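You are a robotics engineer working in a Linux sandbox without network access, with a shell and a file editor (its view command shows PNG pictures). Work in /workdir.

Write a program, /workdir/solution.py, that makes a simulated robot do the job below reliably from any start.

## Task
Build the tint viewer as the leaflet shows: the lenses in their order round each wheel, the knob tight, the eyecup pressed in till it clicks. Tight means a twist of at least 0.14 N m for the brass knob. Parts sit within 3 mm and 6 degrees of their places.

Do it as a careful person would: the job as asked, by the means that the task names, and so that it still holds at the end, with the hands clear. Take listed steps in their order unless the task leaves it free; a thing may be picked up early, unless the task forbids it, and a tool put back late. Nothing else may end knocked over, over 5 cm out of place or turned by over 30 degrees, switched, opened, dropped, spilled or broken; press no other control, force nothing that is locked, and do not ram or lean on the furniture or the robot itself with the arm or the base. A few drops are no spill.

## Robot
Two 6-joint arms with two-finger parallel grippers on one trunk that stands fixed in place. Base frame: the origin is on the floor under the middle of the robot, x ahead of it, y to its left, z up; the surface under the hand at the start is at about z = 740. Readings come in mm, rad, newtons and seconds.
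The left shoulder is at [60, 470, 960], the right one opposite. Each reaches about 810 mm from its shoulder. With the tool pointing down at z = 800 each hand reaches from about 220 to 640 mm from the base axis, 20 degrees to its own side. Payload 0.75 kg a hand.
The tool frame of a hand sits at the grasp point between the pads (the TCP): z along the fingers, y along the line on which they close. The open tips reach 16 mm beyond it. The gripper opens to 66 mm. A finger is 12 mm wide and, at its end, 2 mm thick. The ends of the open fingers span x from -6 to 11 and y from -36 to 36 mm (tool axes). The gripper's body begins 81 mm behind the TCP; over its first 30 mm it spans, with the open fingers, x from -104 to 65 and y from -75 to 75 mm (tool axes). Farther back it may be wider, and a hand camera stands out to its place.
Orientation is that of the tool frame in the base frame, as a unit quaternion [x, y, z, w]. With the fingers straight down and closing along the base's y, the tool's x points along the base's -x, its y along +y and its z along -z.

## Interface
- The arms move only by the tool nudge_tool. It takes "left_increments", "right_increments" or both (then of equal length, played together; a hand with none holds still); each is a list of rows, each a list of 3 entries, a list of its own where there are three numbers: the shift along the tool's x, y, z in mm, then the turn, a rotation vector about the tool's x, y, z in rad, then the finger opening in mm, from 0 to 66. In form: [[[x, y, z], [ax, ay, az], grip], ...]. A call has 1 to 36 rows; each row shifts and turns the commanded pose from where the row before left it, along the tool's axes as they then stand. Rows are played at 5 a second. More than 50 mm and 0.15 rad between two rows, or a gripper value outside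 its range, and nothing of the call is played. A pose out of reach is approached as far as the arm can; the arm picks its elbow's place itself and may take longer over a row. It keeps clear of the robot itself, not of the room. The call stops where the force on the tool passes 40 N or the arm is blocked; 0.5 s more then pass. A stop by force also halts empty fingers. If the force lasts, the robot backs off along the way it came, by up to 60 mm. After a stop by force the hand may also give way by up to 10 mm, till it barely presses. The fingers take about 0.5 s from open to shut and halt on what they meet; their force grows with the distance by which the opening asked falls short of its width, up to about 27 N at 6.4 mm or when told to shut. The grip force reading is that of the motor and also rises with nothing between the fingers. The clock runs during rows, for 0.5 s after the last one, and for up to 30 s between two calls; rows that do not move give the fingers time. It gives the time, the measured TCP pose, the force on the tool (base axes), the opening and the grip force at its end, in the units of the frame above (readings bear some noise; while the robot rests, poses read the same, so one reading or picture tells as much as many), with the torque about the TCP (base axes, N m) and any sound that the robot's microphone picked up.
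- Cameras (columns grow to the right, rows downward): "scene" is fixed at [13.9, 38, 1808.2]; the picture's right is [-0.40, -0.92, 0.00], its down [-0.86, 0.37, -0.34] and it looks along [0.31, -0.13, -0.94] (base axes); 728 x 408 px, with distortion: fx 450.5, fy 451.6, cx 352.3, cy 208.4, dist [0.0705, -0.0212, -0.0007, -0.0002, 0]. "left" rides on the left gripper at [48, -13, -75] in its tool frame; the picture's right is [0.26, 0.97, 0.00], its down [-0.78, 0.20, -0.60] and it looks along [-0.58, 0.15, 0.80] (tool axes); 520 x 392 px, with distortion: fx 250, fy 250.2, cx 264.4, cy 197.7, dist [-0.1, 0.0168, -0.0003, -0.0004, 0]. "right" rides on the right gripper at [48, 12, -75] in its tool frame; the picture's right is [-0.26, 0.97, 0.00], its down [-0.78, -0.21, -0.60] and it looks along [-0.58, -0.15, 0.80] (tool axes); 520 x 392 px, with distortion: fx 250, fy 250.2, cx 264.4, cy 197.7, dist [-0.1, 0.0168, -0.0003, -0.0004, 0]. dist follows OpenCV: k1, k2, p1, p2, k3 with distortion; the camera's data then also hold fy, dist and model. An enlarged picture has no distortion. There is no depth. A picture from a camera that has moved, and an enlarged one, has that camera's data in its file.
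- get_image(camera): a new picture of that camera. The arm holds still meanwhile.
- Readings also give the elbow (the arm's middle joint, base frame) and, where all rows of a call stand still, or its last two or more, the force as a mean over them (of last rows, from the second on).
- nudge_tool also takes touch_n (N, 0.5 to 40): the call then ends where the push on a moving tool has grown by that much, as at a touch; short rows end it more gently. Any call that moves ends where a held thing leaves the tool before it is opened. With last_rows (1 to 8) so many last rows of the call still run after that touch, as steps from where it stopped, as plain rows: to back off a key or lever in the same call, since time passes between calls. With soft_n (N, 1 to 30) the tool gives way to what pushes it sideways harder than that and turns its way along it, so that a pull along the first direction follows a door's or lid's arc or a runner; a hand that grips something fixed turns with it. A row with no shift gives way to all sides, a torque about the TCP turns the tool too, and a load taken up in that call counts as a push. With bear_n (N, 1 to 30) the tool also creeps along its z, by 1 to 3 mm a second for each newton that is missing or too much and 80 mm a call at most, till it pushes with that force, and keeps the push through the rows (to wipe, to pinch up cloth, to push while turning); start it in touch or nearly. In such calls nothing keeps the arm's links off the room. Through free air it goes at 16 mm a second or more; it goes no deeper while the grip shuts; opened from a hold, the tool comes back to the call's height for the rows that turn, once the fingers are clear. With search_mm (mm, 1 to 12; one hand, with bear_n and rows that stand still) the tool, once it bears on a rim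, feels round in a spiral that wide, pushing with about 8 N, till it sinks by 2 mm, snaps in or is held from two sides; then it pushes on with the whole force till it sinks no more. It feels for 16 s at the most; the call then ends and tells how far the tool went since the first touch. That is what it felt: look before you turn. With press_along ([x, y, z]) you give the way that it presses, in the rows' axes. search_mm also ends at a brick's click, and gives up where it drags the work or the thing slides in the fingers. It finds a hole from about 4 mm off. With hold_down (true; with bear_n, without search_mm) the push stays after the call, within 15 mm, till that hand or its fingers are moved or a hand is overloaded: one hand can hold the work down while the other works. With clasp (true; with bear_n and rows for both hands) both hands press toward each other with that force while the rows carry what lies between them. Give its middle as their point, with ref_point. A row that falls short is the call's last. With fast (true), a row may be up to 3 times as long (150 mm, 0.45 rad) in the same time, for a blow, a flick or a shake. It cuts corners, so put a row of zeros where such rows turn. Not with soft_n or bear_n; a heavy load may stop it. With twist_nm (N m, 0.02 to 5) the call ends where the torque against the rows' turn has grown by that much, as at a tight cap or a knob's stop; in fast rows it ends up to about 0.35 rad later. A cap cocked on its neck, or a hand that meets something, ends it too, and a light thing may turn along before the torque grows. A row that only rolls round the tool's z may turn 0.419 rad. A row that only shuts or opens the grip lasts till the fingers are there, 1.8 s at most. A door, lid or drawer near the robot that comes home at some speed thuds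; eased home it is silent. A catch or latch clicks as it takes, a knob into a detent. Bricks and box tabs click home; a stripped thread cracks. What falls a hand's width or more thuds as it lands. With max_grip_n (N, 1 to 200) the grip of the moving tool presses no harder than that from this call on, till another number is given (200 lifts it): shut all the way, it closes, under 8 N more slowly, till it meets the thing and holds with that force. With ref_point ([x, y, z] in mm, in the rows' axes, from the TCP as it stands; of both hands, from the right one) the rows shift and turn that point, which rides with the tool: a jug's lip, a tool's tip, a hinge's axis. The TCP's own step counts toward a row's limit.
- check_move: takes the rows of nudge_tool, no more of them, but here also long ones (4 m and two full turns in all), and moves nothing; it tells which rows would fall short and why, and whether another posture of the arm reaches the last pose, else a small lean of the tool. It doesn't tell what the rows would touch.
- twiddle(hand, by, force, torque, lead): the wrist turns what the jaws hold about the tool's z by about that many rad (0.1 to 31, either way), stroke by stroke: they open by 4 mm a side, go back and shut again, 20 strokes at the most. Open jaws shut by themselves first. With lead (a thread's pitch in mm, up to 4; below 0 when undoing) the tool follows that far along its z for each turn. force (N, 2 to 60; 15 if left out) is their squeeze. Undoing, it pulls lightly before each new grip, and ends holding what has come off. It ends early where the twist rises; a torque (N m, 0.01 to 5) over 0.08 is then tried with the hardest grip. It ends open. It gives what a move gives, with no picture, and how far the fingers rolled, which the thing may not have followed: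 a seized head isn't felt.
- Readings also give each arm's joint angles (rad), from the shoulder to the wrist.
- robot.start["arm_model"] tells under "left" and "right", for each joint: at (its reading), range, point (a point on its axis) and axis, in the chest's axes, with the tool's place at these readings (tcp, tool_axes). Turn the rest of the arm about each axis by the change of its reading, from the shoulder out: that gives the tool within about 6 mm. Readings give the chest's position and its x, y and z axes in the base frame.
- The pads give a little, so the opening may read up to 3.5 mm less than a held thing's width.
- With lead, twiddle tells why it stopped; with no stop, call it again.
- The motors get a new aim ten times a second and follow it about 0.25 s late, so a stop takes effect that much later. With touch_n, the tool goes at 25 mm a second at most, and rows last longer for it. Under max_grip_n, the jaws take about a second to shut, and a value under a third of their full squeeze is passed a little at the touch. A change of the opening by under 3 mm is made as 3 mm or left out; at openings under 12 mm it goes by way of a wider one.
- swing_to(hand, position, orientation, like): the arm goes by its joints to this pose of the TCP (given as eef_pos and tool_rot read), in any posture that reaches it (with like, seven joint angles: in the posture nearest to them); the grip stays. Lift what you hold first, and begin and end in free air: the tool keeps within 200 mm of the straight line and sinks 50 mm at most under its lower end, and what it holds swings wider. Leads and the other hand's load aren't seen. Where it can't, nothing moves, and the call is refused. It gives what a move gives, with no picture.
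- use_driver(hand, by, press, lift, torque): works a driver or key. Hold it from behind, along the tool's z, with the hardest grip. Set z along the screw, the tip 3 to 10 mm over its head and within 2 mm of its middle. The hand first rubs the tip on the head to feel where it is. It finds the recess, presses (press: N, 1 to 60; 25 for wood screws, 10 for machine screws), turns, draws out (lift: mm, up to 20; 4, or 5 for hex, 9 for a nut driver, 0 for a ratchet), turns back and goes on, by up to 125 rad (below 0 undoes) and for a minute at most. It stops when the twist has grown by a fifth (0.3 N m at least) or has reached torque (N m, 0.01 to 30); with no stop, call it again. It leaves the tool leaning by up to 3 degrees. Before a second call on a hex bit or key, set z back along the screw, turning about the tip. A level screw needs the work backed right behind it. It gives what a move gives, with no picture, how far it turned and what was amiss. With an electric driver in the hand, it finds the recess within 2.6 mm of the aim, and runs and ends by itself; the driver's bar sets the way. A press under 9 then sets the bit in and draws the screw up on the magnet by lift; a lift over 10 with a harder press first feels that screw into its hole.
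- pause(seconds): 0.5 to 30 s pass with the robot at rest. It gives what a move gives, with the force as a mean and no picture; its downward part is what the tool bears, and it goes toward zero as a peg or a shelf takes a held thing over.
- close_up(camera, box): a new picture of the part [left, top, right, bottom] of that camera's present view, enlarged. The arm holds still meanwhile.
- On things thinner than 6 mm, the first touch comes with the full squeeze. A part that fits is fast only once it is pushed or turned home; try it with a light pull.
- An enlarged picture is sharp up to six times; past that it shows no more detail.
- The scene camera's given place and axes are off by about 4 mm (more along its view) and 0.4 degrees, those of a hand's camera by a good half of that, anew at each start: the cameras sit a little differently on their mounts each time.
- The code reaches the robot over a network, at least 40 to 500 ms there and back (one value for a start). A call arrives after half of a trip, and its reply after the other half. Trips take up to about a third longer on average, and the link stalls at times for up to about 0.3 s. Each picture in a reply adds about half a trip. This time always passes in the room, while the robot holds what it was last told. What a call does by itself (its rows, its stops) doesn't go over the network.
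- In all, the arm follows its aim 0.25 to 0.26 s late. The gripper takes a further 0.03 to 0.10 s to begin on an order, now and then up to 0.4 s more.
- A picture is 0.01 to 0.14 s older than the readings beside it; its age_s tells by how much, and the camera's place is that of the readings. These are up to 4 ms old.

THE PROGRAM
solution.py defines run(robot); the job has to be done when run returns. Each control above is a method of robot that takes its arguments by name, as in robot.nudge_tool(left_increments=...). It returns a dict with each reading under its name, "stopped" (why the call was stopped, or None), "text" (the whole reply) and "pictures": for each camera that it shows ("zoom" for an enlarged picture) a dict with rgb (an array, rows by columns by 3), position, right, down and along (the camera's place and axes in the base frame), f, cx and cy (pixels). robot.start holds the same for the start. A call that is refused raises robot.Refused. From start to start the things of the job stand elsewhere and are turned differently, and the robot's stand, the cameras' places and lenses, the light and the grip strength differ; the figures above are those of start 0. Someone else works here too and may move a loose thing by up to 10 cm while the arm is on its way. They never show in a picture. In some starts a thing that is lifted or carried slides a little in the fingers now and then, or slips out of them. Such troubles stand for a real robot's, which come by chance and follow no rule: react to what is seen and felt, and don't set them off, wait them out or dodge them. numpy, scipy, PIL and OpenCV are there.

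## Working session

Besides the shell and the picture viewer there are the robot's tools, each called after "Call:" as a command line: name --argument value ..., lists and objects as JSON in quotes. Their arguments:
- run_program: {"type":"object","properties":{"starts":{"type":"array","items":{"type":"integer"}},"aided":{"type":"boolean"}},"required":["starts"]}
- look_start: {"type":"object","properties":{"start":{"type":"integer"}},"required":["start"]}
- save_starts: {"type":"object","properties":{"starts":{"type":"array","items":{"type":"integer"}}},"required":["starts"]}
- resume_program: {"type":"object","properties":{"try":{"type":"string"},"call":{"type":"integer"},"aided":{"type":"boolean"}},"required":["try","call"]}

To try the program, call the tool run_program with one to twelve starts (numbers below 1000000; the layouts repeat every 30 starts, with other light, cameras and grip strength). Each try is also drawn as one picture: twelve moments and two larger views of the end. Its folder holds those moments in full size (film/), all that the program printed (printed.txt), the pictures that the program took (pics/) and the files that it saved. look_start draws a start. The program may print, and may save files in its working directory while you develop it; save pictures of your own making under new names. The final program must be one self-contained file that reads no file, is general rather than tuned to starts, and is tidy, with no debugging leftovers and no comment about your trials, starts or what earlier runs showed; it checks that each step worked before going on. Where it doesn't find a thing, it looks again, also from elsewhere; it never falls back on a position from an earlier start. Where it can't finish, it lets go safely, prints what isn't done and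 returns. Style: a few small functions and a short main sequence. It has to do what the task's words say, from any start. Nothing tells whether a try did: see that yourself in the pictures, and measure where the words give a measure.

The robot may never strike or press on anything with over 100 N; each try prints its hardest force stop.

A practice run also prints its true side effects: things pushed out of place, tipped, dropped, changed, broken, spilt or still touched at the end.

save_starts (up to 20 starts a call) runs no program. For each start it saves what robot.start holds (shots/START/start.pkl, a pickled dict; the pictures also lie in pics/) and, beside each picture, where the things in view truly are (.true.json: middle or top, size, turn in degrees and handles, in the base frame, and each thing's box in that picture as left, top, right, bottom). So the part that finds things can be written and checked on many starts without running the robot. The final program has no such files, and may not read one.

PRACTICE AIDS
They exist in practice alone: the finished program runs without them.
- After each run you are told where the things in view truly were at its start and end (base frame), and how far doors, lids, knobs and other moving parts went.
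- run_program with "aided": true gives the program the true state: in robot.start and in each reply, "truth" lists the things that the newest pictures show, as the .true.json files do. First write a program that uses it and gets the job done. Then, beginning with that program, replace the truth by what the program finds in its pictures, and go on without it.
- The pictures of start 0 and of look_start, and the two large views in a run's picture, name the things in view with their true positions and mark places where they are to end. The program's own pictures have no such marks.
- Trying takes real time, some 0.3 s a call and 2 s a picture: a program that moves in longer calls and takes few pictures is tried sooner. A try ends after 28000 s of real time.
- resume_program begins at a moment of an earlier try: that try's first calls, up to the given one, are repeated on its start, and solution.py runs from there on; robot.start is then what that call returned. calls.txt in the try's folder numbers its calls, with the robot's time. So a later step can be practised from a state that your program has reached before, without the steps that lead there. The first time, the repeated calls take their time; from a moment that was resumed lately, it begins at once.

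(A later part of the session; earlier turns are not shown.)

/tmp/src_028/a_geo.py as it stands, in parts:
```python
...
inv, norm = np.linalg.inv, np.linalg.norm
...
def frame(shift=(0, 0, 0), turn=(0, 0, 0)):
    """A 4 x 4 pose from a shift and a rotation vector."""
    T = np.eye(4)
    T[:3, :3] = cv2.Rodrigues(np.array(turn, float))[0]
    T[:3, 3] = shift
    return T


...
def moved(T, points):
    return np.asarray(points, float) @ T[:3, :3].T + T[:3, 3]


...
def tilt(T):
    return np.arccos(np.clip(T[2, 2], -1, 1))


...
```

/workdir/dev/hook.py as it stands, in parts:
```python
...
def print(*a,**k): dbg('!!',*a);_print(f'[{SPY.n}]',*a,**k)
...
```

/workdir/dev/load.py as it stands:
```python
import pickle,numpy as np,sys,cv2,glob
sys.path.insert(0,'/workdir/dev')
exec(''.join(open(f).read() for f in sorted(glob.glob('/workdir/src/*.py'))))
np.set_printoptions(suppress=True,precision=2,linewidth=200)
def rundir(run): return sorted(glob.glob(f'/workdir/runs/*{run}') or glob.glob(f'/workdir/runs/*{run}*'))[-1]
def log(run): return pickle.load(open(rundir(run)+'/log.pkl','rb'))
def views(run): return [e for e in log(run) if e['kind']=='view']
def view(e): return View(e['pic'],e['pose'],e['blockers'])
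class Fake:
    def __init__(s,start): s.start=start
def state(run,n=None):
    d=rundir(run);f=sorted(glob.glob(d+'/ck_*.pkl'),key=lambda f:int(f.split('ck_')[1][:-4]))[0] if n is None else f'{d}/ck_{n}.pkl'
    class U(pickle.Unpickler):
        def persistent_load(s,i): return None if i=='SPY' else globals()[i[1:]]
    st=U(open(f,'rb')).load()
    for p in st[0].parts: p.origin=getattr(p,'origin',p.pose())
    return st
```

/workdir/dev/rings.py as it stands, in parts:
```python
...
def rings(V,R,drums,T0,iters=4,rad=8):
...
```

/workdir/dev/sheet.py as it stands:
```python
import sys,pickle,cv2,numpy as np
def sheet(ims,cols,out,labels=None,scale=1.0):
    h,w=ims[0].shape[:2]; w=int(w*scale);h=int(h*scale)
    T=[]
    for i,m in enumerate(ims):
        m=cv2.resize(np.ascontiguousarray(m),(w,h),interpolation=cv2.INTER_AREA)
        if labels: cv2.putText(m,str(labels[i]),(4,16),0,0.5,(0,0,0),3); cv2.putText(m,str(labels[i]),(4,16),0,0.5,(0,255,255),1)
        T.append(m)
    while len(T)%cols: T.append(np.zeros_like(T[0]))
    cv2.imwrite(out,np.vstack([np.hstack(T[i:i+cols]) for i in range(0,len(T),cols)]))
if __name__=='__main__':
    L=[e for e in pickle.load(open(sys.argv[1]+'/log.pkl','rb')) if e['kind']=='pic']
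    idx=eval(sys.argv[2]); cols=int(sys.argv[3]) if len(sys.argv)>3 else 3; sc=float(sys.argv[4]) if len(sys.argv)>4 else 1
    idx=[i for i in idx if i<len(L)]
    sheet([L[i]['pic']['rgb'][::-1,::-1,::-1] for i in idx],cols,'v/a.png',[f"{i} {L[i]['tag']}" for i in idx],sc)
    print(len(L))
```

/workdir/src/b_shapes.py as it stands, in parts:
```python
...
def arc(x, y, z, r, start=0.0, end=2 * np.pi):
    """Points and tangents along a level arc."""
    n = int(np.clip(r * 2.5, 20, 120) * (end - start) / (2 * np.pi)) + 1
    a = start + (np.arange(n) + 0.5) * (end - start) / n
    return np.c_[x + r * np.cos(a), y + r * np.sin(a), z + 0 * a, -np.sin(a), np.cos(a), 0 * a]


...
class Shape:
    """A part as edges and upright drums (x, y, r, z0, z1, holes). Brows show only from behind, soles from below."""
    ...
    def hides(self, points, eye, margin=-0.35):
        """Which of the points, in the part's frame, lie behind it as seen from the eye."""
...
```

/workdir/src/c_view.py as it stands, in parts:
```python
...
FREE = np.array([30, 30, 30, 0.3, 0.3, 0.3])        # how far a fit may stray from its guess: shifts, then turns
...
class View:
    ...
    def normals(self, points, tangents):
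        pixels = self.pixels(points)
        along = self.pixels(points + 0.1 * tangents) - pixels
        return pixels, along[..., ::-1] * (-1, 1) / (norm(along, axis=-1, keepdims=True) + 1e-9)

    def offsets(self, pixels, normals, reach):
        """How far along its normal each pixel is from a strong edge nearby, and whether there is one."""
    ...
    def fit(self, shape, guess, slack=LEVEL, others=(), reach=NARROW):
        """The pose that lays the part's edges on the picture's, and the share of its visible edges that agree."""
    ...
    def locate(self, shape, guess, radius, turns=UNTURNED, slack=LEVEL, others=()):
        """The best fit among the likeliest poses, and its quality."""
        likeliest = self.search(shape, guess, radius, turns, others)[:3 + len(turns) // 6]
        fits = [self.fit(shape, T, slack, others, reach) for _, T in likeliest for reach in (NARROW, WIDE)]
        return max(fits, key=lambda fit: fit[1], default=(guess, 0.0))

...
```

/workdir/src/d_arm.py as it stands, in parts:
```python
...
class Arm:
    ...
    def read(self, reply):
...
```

View /workdir/v/a.png

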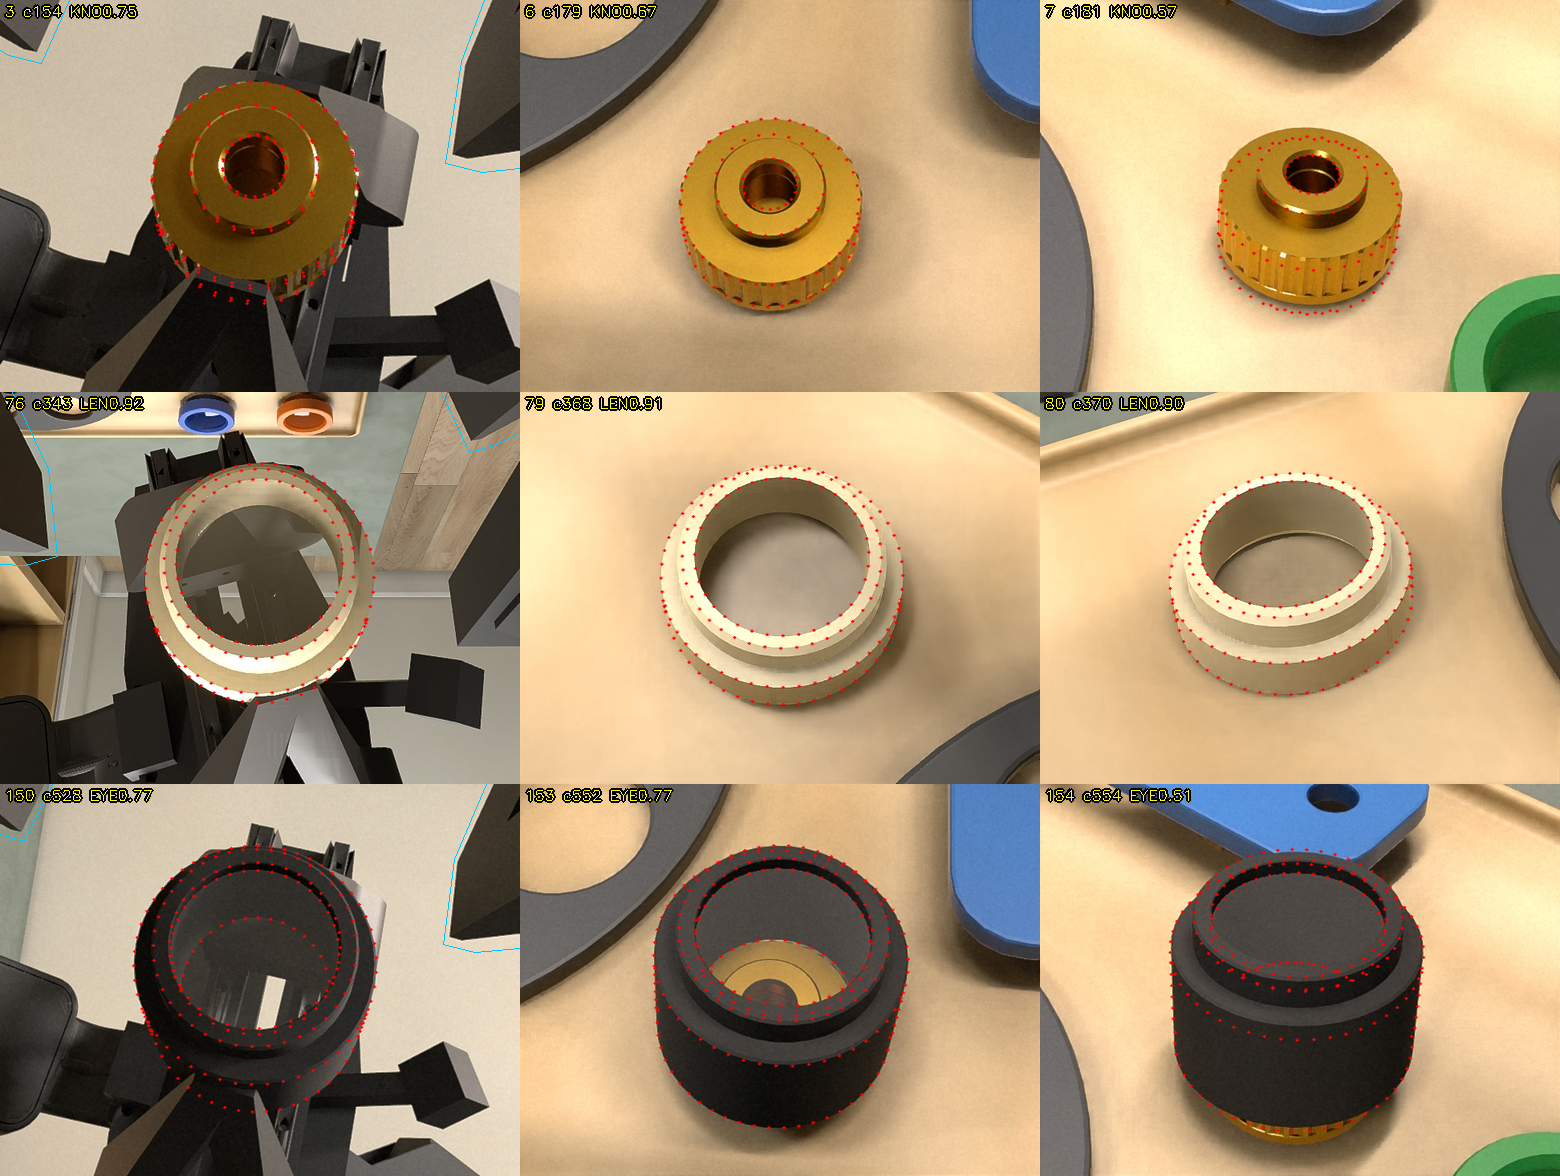

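```bash
cd /workdir && cat dev/rings.py dev/joint.py; python3 dev/show.py 029_start3 "c[154,160,169,179,181,185,203,212]" 4 0.8 raw
```

```text
exec(open('/workdir/dev/load.py').read())
def rings(V,R,drums,T0,iters=4,rad=8):
    R=[list(r) for r in R]
    for it in range(iters):
        sh=Shape([arc(0,0,z,r) for z,r in R],drums(R))
        F=[v.locate(sh,T0,rad,slack=np.array([9,9,.05 if it<9 else 2,.003,.003,.1])) for v in V]
        for k,(z,r) in enumerate(R):
            A=[];b=[];tot=0
            for v,(T,q) in zip(V,F):
                e=arc(0,0,z,r);eye=moved(inv(T),v.eye);e=e[~sh.hides(e[:,:3],eye)];P=moved(T,e[:,:3]);s=v.shows(P) if len(P) else []
                e=e[s];P=P[s]
                if not len(P):continue
                px,n=v.normals(P,e[:,3:]@T[:3,:3].T);o,f=v.offsets(px,n,5 if it<2 else 3);tot+=len(P)
                rad_=np.c_[e[:,:2]/r,0*e[:,0]]@T[:3,:3].T
                J=np.c_[((v.pixels(P+[0,0,.01])-px)*n).sum(1),((v.pixels(P+.01*rad_)-px)*n).sum(1)]/.01
                A.append(J[f]);b.append(o[f])
            if not A: print("none",k);continue
            A=np.vstack(A);b=np.concatenate(b);x=np.zeros(2)
            for j in range(10):
                w=1/(1+((b-A@x)/.7)**2);x=np.linalg.solve(A.T@(A*w[:,None])+np.eye(2)*20,A.T@(w*b))
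            R[k]=[z+x[0],r+x[1]]
            if it==iters-1:print('  z %.2f r %.2f  n %d agree %.2f'%(*R[k],tot,(abs(b-A@x)<1).sum()/tot))
    print(' q',[round(float(q),2) for T,q in F]);print(np.array([T[:3,3] for T,q in F]).T)
    return sh,F
exec(open('/workdir/dev/load.py').read())
def joint(items,R,make,iters=4,anchor=None,prior=3):
    """items: (View,T,others); R: list of [z,r,centres]; make(R)->drums"""
    R=[[z,r,c] for z,r,c in R];Ts=[T for _,T,_ in items]
    for it in range(iters):
        sh=Shape([arc(*c,z,r) for z,r,cs in R for c in cs],make(R),sides=False)
        H=np.eye(2*len(R))*prior;g=np.zeros(2*len(R));stat=np.zeros((len(R),3));qs=[]
        for i,(v,_,oth) in enumerate(items):
            Ts[i],q=v.fit(sh,Ts[i],FREE,oth,reach=(4,3,2,2));T=Ts[i];qs.append(q);A=[];B=[];b=[]
            for k,(z,r,cs) in enumerate(R):
                for c in cs:
                    e=arc(*c,z,r);e=e[~sh.hides(e[:,:3],moved(inv(T),v.eye))];P=moved(T,e[:,:3])
                    if not len(P):continue
                    s=v.shows(P)
                    for o,po in oth: s&=~o.hides(moved(inv(po),P),moved(inv(po),v.eye),1.0)
                    e=e[s];P=P[s]
                    if not len(P):continue
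                    px,n=v.normals(P,e[:,3:]@T[:3,:3].T);o,f=v.offsets(px,n,3 if it<1 else 2)
                    rad=np.c_[(e[:,:2]-c)/r,0*e[:,0]]@T[:3,:3].T;J=np.zeros((len(P),2*len(R)))
                    J[:,2*k]=((v.pixels(P+.01*T[:3,2])-px)*n).sum(1)/.01;J[:,2*k+1]=((v.pixels(P+.01*rad)-px)*n).sum(1)/.01
                    K=np.array([((v.pixels(moved(stepped(T,1e-4*s)@inv(T),P))-px)*n).sum(1) for s in np.eye(6)]).T/1e-4
                    w=np.sqrt(f/(1+(o/.6)**2));A.append(J*w[:,None]);B.append(K*w[:,None]);b.append(o*w)
                    stat[k]+=len(P),f.sum(),(f&(abs(o)<max(.5,.15*v.scale(T[:3,3])))).sum()
            A=np.vstack(A);B=np.vstack(B);b=np.concatenate(b);Q=np.linalg.qr(B)[0];A=A-Q@(Q.T@A);b=b-Q@(Q.T@b);H+=A.T@A;g+=A.T@b
        if anchor is not None:
            for a in anchor:H[a,a]+=1e7
        x=np.linalg.solve(H,g)*1.5
        for k in range(len(R)):R[k][0]+=x[2*k];R[k][1]+=x[2*k+1]
    for (z,r,c),s in zip(R,stat):print('  z %.2f r %.2f x%d  n %d found %.2f agree %.2f'%(z,r,len(c),s[0],s[1]/max(s[0],1),s[2]/max(s[0],1)))
    print(' q',np.array(qs));return R,Ts
def best(e,name): return max((f for f in e['fits'] if f['name']==name),key=lambda f:f['q'])['T']
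225
```

View /workdir/v/a.png

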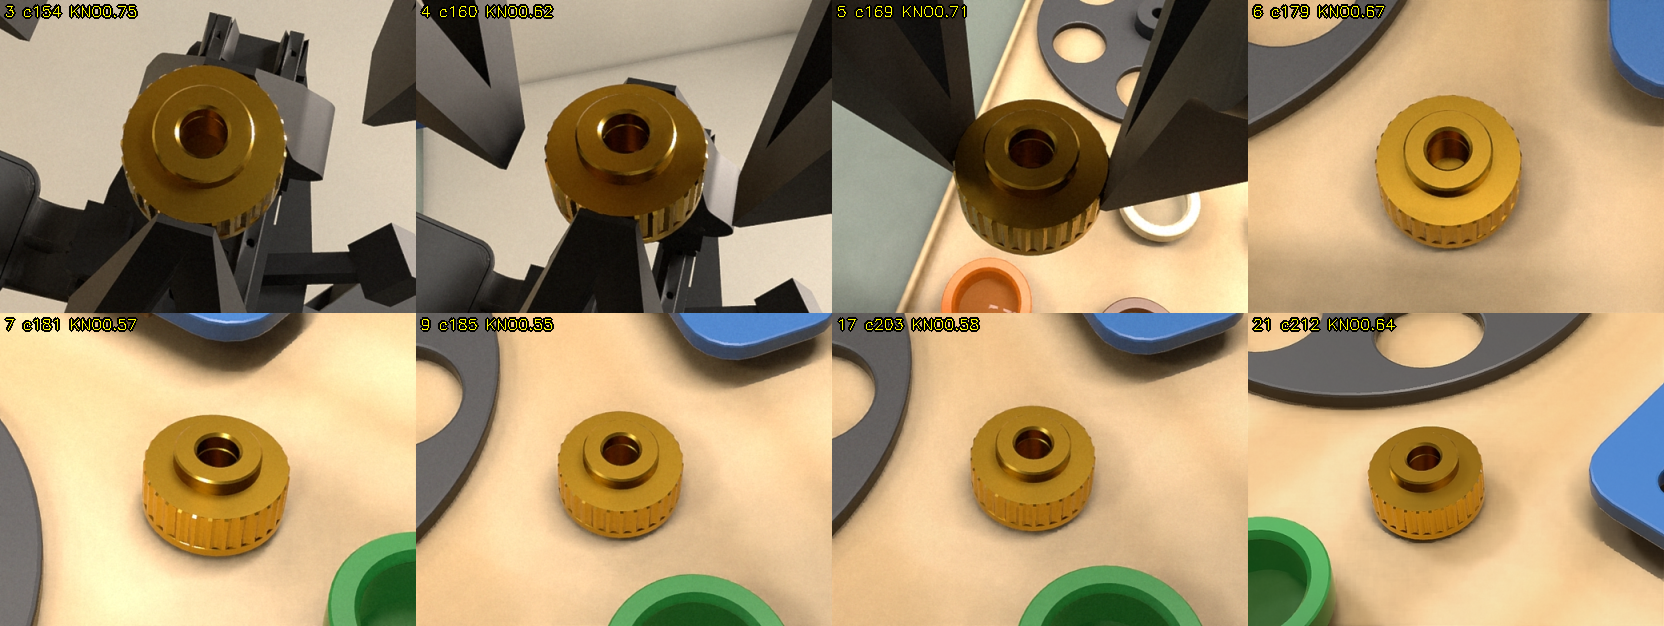

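```bash
cd /workdir && cat > /tmp/k.py <<'EOF'
exec(open('/workdir/dev/rings.py').read())
E={e['n']:e for e in views('029_start3')}
V=[view(E[n]) for n in (179,181,185,203,212,221,239,257,275)]
T0=frame((464,140,763),(np.pi,0,0))
for R in ([(17,14.8),(4,14.7),(0.2,8.6),(0.2,4.5)],):
    sh,F=rings(V,R,lambda R:[(0,0,15,R[1][0],17,[]),(0,0,8.8,0,R[1][0],[])],T0,6)
# scan the (z,r) plane for rings
out=[]
for z in np.arange(-1,19,.25):
  for r in np.arange(3,16,.2):
    for side in (0,1):
      tot=ok=0
      for v,(T,q) in zip(V[:5],F):
        e=arc(0,0,z,r);eye=moved(inv(T),v.eye);near=(e[:,:2]@eye[:2]>0)
        e=e[(near==side)&~sh.hides(e[:,:3],eye)]
        if not len(e):continue
        px,n=v.normals(moved(T,e[:,:3]),e[:,3:]@T[:3,:3].T);o,f=v.offsets(px,n,2);tot+=len(e);ok+=(f&(abs(o)<.7)).sum()
      if tot>35:out.append((round(ok/tot,2),'near' if side else 'far',z,round(r,1)))
out.sort(reverse=True);seen=[]
for o in out:
    if all(abs(o[2]-s[2])>1 or abs(o[3]-s[3])>.7 or o[1]!=s[1] for s in seen):seen.append(o)
print([(float(a),b,float(c),float(d)) for a,b,c,d in seen[:14]])
EOF
python3 /tmp/k.py
```

```text
  z 17.72 r 13.99  n 64 agree 0.42
  z 3.54 r 14.52  n 333 agree 0.83
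  z 0.49 r 8.48  n 198 agree 0.76
  z -0.80 r 4.30  n 189 agree 0.51
 q [0.7, 0.53, 0.63, 0.54, 0.52, 0.56, 0.58, 0.63, 0.63]
[[460.61 460.21 460.   460.12 461.14 459.88 460.15 459.96 460.01]
 [140.75 143.51 141.91 141.65 139.83 141.83 141.58 141.61 141.88]
 [763.   763.   763.   763.   763.   763.   763.   763.   763.  ]]
[(0.86, 'near', -0.5, 5.0), (0.85, 'far', 0.25, 4.2), (0.81, 'near', 3.25, 9.0), (0.76, 'far', 0.0, 5.0), (0.75, 'near', -0.25, 8.6), (0.74, 'far', 4.25, 14.8), (0.72, 'near', 4.0, 14.4), (0.71, 'far', 0.25, 8.6), (0.65, 'near', 14.5, 14.8), (0.64, 'near', 12.25, 15.0), (0.61, 'far', 1.5, 9.2), (0.53, 'near', 1.75, 9.0), (0.53, 'far', -1.0, 8.4), (0.51, 'far', 3.0, 14.0)]
```

```bash
cd /workdir && cat > /tmp/k.py <<'EOF'
exec(open('/workdir/dev/load.py').read())
E={e['n']:e for e in views('029_start3')}
T0=frame((460,141.5,763),(np.pi,0,0))
def best(e,name): return max((f for f in e['fits'] if f['name']==name),key=lambda f:f['q'])
low=[(view(E[n]),T0) for n in (179,181,185,203,212,221,239,257,275)]+[(view(E[n]),best(E[n],'KNOB')['T']) for n in (154,160,169)]
up=[]
for r in ('028_start0','028_start2','028_start13','028_start17','028_start18'):
    L=[e for e in views(r) if any(f['name']=='KNOB' and f['q']>.8 for f in e['fits'])]
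    up+=[(view(e),best(e,'KNOB')['T']) for e in L[:4]]
def make(p):
    b,rb,zt,rt,z0,r0,zh,rh=p
    return Shape([arc(0,0,z,r) for z,r in ((18,13.4),(zt,rt),(b,rb),(z0,r0))],[(0,0,15,b,zt+.1,[]),(0,0,8.8,0,b,[])],soles=[arc(0,0,zh,rh)],face=(18,9))
def ev(p,items,loc=False):
    sh=make(p);F=[v.locate(sh,T,6,slack=FREE) if loc else v.fit(sh,T,FREE,reach=(3,2,2)) for v,T in items];return np.array([q for T,q in F]),[T for T,q in F]
p=np.array([4.1,14.7,16.5,14.85,0,8.7,0,4.9])
print(ev([6.1,14.7,16.5,14.85,0,8.8,0,4.4],up)[0])
def both(p):
    a,b=ev(p,low)[0],ev(p,up)[0];return a.mean()+b.mean(),a,b
for rnd in range(3):
    low=list(zip([v for v,T in low],ev(p,low,True)[1]));up=list(zip([v for v,T in up],ev(p,up,True)[1]))
    s,a,b=both(p);print(p,a,b)
    for k in range(8):
        for d in (1,-1):
            q=p.copy();q[k]+=d*(0.4 if k%2==0 else .2)/(1+rnd*.5);t=both(q)[0]
            if t>s:p,s=q,t;break
print(p,both(p));print(np.array([np.r_[T[:3,3],np.degrees(tilt(T))] for v,T in low]).T);print(np.array([np.r_[T[2,3],np.degrees(tilt(T))] for v,T in up]).T)
EOF
time python3 /tmp/k.py
```

```text
[0.88 0.91 0.87 0.93 0.88 0.89 0.84 0.83 0.81 0.89 0.84 0.85 0.89 0.9 ]
[ 4.1  14.7  16.5  14.85  0.    8.7   0.    4.9 ] [0.83 0.76 0.81 0.76 0.73 0.78 0.78 0.78 0.8  0.73 0.92 0.62] [0.74 0.84 0.78 0.78 0.74 0.85 0.8  0.77 0.79 0.92 0.76 0.85 0.77 0.8 ]
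[ 4.1  14.5  16.5  14.85 -0.4   8.7   0.    4.9 ] [0.79 0.71 0.79 0.79 0.69 0.81 0.81 0.79 0.79 0.83 0.75 0.63] [0.79 0.93 0.9  0.96 0.79 0.91 0.9  0.89 0.78 0.96 0.88 0.84 0.81 0.84]
[ 4.1  14.5  16.5  14.98 -0.4   8.7   0.    4.9 ] [0.73 0.69 0.81 0.81 0.68 0.79 0.8  0.81 0.77 0.81 0.75 0.68] [0.82 0.95 0.93 0.96 0.83 0.97 0.9  0.9  0.8  0.94 0.86 0.95 0.76 0.77]
[ 4.1  14.5  16.5  14.98 -0.2   8.6   0.    4.9 ] (np.float64(1.657216885653585), array([0.78, 0.73, 0.8 , 0.81, 0.66, 0.81, 0.78, 0.79, 0.81, 0.84, 0.84, 0.66]), array([0.82, 0.95, 0.93, 0.96, 0.83, 0.97, 0.9 , 0.9 , 0.8 , 0.94, 0.86, 0.95, 0.76, 0.77]))
[[461.66 461.22 461.13 461.57 461.96 461.27 461.52 461.16 461.04 363.52 363.66 333.12]
 [140.87 141.39 141.34 140.89 140.78 141.05 140.95 141.04 141.34 -77.31 -78.02 258.21]
 [761.09 761.26 761.5  761.06 761.86 761.04 761.19 761.43 761.6  977.42 977.97 910.27]
 [176.96 179.56 179.13 178.93 178.57 179.02 178.9  179.07 179.22  89.12  89.22 163.8 ]]
[[743.8  743.41 743.34 849.09 743.88 743.71 743.44 850.96 743.56 743.49 743.73 851.85 743.16 743.82]
 [  0.21   0.23   0.48   0.19   0.19   0.23   0.42   0.24   0.1    0.71   0.59   1.34   0.09   0.28]]
real	0m10.698s
user	0m9.974s
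sys	0m0.612s
```

```bash
cd /workdir && wc -l src/*.py && cat src/a_geo.py src/b_shapes.py
```

```text
   64 src/a_geo.py
  163 src/b_shapes.py
  157 src/c_view.py
  229 src/d_arm.py
  124 src/e_calib.py
  273 src/f_bench.py
  153 src/g_plan.py
  297 src/h_handle.py
  112 src/i_main.py
 1572 total
"""Builds the tint viewer with two soft arms, guided by the hand cameras. Lengths in mm, angles in rad."""
import functools
import itertools

import cv2
import numpy as np
from scipy.optimize import least_squares, linear_sum_assignment
from scipy.spatial import ConvexHull
from scipy.spatial.transform import Rotation

inv, norm = np.linalg.inv, np.linalg.norm


# ---------------------------------------------------------------- frames

def frame(shift=(0, 0, 0), turn=(0, 0, 0)):
    """A 4 x 4 pose from a shift and a rotation vector."""
    T = np.eye(4)
    T[:3, :3] = cv2.Rodrigues(np.array(turn, float))[0]
    T[:3, 3] = shift
    return T


def upright(x, y, z, yaw=0.0):
    return frame((x, y, z), (0, 0, yaw))


def moved(T, points):
    return np.asarray(points, float) @ T[:3, :3].T + T[:3, 3]


def stepped(T, step):
    """T shifted, and turned about its own origin, by six numbers in the outer axes."""
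    out = frame(T[:3, 3] + step[:3], step[3:])
    out[:3, :3] = out[:3, :3] @ T[:3, :3]
    return out


def difference(A, B):
    """The step that takes pose B to pose A."""
    turn = Rotation.from_matrix(A[..., :3, :3] @ B[..., :3, :3].swapaxes(-1, -2)).as_rotvec()
    return np.concatenate([A[..., :3, 3] - B[..., :3, 3], turn], -1)


def heading(T):
    return np.arctan2(T[1, 0], T[0, 0])


def tilt(T):
    return np.arccos(np.clip(T[2, 2], -1, 1))


def wrapped(angle, period=2 * np.pi):
    return (angle + period / 2) % period - period / 2


def spins(angles):
    """Rotation vectors about the upright."""
    return [(0, 0, angle) for angle in angles]


def polar(radius, angle):
    return np.array([radius * np.cos(angle), radius * np.sin(angle)])


# ---------------------------------------------------------------- shapes

def arc(x, y, z, r, start=0.0, end=2 * np.pi):
    """Points and tangents along a level arc."""
    n = int(np.clip(r * 2.5, 20, 120) * (end - start) / (2 * np.pi)) + 1
    a = start + (np.arange(n) + 0.5) * (end - start) / n
    return np.c_[x + r * np.cos(a), y + r * np.sin(a), z + 0 * a, -np.sin(a), np.cos(a), 0 * a]


def line(a, b, spacing=4.0):
    a, b = np.array(a, float), np.array(b, float)
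    n = max(3, int(norm(b - a) / spacing))
    share = (np.arange(n)[:, None] + 0.5) / n
    return np.c_[a + (b - a) * share, np.tile((b - a) / norm(b - a), (n, 1))]


def outline(x0, x1, half, z, corner=0.0):
    """The edges of a level rectangle with rounded corners, anticlockwise."""
    centres = [(x1 - corner, half - corner), (x0 + corner, half - corner),
               (x0 + corner, corner - half), (x1 - corner, corner - half)]
    parts = []
    for k, centre in enumerate(centres):
        out = polar(corner, k * np.pi / 2)
        parts.append(line((*(centres[k - 1] + out), z), (*(centre + out), z)))
        parts += [arc(*centre, z, corner, k * np.pi / 2, (k + 1) * np.pi / 2)] if corner else []
    return np.vstack(parts)


def hole(x, y, z, r):
    """Points and tangents along a level circle, clockwise."""
    return arc(x, y, z, r) * (1, 1, 1, -1, -1, -1)


def placed(T, edges):
    return np.c_[moved(T, edges[:, :3]), edges[:, 3:] @ T[:3, :3].T]


ROUND = 24                             # a round part counts as looking the same so often in a full turn


class Shape:
    """A part as edges and upright drums (x, y, r, z0, z1, holes). Brows show only from behind, soles from below."""

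    def __init__(self, edges, drums=(), brows=(), soles=(), width=0.0, hold=0.0, repeat=ROUND, face=(0, 0)):
        self.fixed, self.brows, self.soles = (np.vstack([np.zeros((0, 6)), *e]) for e in (edges, brows, soles))
        self.drums = drums
        self.width, self.hold = width, hold       # where it is gripped: how wide it is there, and how high that is
        self.repeat = repeat                      # how often it looks the same in a full turn
        self.face = arc(0, 0, *face)[:, :3]       # a ring (height, radius) on its top that shows its colour
        self.middle = np.array([0, 0, face[0] / 2])
        mantles = [arc(x, y, z, r)[::2] for x, y, r, z0, z1, _ in drums for z in np.linspace(z0, z1, 2 + int(z1 - z0) // 8)]
        self.skin = np.vstack([self.fixed, self.soles, *mantles])[:, :3]
        self.radius = norm(self.skin[:, :2], axis=1).max()

    def yaws(self):
        """The turns about the upright, as rotation vectors, after which it looks different."""
        return spins(np.arange(0, 2 * np.pi / self.repeat, 0.13) if self.repeat < ROUND else [0])

    def tumbles(self):
        """The turns from upright, as rotation vectors, in which it may lie after a fall."""
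        step, rings = (0.1, 4) if self.repeat < ROUND else (np.pi / 8, 9 if len(self.soles) else 5)
        return [(*polar(slant, side), 0) for slant in step * np.arange(rings)
                for side in np.arange(0, 2 * np.pi, step / (np.sin(slant) + 0.01))]

    def edges(self, eye):
        parts = [self.fixed, self.brows[np.cross(eye - self.brows[:, :3], self.brows[:, 3:])[:, 2] < 0]]
        parts += [self.soles] if eye[2] < 0 else []
        for x, y, r, z0, z1, _ in self.drums:
            away = eye[:2] - (x, y)
            if norm(away) > 1.3 * r and z1 - z0 > 6:
                for s in (-1, 1):
                    p = (x, y) + polar(r, np.arctan2(away[1], away[0]) + s * np.arccos(r / norm(away)))
                    parts.append(line((*p, z0 + 1), (*p, z1 - 1), 2.5))
        return np.vstack(parts)

    def hides(self, points, eye, margin=-0.35):
        """Which of the points, in the part's frame, lie behind it as seen from the eye."""
        hidden = np.zeros(len(points), bool)
        ray = eye - points
        rise = np.where(abs(ray[:, 2]) < 1e-6, 1e-6, ray[:, 2])
        for x, y, r, z0, z1, holes in self.drums:
            span = np.sort([(z0 - margin - points[:, 2]) / rise, (z1 + margin - points[:, 2]) / rise], 0).clip(0, 1)
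            a, b = (points[:, :2] + ray[:, :2] * s[:, None] for s in span)
            share = (((x, y) - a) * (b - a)).sum(1) / (((b - a) ** 2).sum(1) + 1e-9)
            hit = (span[1] > span[0]) & (norm(a + (b - a) * share.clip(0, 1)[:, None] - (x, y), axis=1) < r + margin)
            for hx, hy, hr in holes:
                hit &= np.maximum(norm(a - (hx, hy), axis=1), norm(b - (hx, hy), axis=1)) > hr - margin
            hidden |= hit
        return hidden


def joined(things):
    """One shape out of several upright (shape, pose) pairs."""
    drums = [(*moved(T, (x, y, 0))[:2], r, z0 + T[2, 3], z1 + T[2, 3],
              [(*moved(T, (hx, hy, 0))[:2], hr) for hx, hy, hr in holes])
             for shape, T in things for x, y, r, z0, z1, holes in shape.drums]
    edges, brows = zip(*[(placed(T, shape.fixed), placed(T, shape.brows)) for shape, T in things])
    return Shape(edges, drums, brows, repeat=things[0][0].repeat)


SEATS = [polar(54, k * np.pi / 3) for k in range(6)]
POST = 97.0
TRAY = Shape([outline(-165, 165, 138, 12, 5), outline(-160, 160, 133, 12)])
BASE = Shape([outline(-75, 115, 75, 0), outline(36.5, 72.3, 17.8, 0), arc(0, 0, 0, 5), arc(POST, 0, 0, 8),
              arc(0, 0, 80, 3.1), arc(POST, 0, 60.3, 8), arc(POST, 0, 73, 3)],
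             [(0, 0, 5, 0, 68, []), (0, 0, 3.7, 68, 80, []), (POST, 0, 8, 0, 60.4, []), (POST, 0, 4, 60.4, 73, [])],
             width=10, hold=12, repeat=1)
WHEEL = Shape([arc(0, 0, 0.4, 80)] + [arc(*c, 0.4, 17.3) for c in SEATS],
              [(0, 0, 80, 0, 5, [(*c, 17.2) for c in SEATS]), (0, 0, 15, 5, 18, [])],
              [arc(0, 0, 4.6, 80), arc(0, 0, 17.3, 14.8)] + [hole(*c, 4.3, 17.2) for c in SEATS],
              width=30, hold=8, repeat=6, face=(5, 28))
LENS = Shape([arc(0, 0, 13.5, 19.9), arc(0, 0, 14, 15.4), arc(0, 0, 12.1, 14.1), arc(0, 0, 5.9, 19.9)],
             [(0, 0, 20, 5.5, 14, [(0, 0, 15.3)]), (0, 0, 16.6, 0.8, 5.5, [])],
             soles=[arc(0, 0, 0, 16), arc(0, 0, 0, 14)], width=40, hold=7, face=(14, 17.6))
SPACER = Shape([arc(0, 0, 7.75, 12.85), arc(0, 0, 7.05, 5.3), arc(0, 0, 0.3, 13)],
               [(0, 0, 13, 0, 8, [(0, 0, 6)])], width=26, hold=2, face=(8, 9.5))
KNOB = Shape([arc(0, 0, z, r) for z, r in ((18, 13.4), (16.5, 14.85), (6.1, 14.7), (0, 8.8))],
             [(0, 0, 15, 6, 16.6, []), (0, 0, 8.8, 0, 6, [])],
             soles=[arc(0, 0, 0, 4.4)], width=30, hold=5, face=(18, 9))
EYECUP = Shape([arc(0, 0, z, r) for z, r in ((27.6, 20.4), (28, 17.9), (24, 13.9), (6.4, 20.45), (3, 13.9))],
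               [(0, 0, 20.45, 6.4, 24, [(0, 0, 13.9)]), (0, 0, 20.45, 24, 27.6, [(0, 0, 18)]),
                (0, 0, 17, 3, 6.4, [(0, 0, 13.9)])],
               soles=[arc(0, 0, 0, 16.5), arc(0, 0, 0, 13.9)], width=41, hold=10, face=(28, 19))
BRIDGE_HOLES = [(-54, 0, 5.45), (0, 0, 17.3), (POST - 54, 0, 4.55)]
BRIDGE = Shape([outline(-68.7, 56.7, 22.2, 0.15, 14), arc(0, 0, 0.6, 17.3)],
               [(x, y, 14, 0, 6, BRIDGE_HOLES) for x in np.linspace(-55.5, 42.7, 9) for y in (-8.8, 8.8)],
               [outline(-69.3, 56.85, 22.95, 5.5, 14)] + [hole(x, y, 5.9, r) for x, y, r in BRIDGE_HOLES],
               width=46, hold=0, repeat=1, face=(6, 20))

TIP = np.array([3.2, 0.0, 16.0])       # the middle of the fingers' ends in the tool frame


def finger_edges(gap):
    ends = [((8.1, 0, 16), (-1.7, 0, 16)), ((-2.4, 0.2, 14), (-14.5, 3.46, -20)), ((8.5, 2.85, 14), (12.4, 11.04, -5))]
    return Shape([line(*((np.array(pair) + (0, gap / 2, 0)) * (1, s, 1)), 1.2) for pair in ends for s in (-1, 1)])


def finger_bodies(gap):
    """The corners of convex bodies that enclose the fingers."""
    blade = [(9, -0.7, 17), (-2.5, -0.7, 17), (9, 3, 17), (19, 24, -30), (19, 3, -30), (-30, 5, -55), (-30, 30, -55)]
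    root = [(x, y, z) for x, z in ((14, -31), (24, -35), (30, -43), (31, -55), (-30, -55), (20, -64)) for y in (3, 60)]
    return [(np.array(body) + (0, gap / 2, 0)) * (1, s, 1) for body in (blade, root) for s in (-1, 1)]


def box(xs, ys, zs):
    return np.array(list(itertools.product(xs, ys, zs)), float)


def gripper_bodies(gap):
    return finger_bodies(gap) + [box((-104, 65), (-75, 75), (-81, -200)), box((34, 62), (-27, 27), (-66, -81))]


@functools.lru_cache
def gripper_faces(gap):
    return [ConvexHull(body).equations for body in gripper_bodies(gap)]


def clearance(tool, gap, points):
    """About how far the gripper stays from the nearest of the points."""
    local = moved(inv(tool), points)
    local = local[(local[:, 2] < 26) & (abs(local[:, 0]) < 115) & (abs(local[:, 1]) < 100)]
    return min((local @ faces[:, :3].T + faces[:, 3]).max(1).min(initial=9) for faces in gripper_faces(gap))
```

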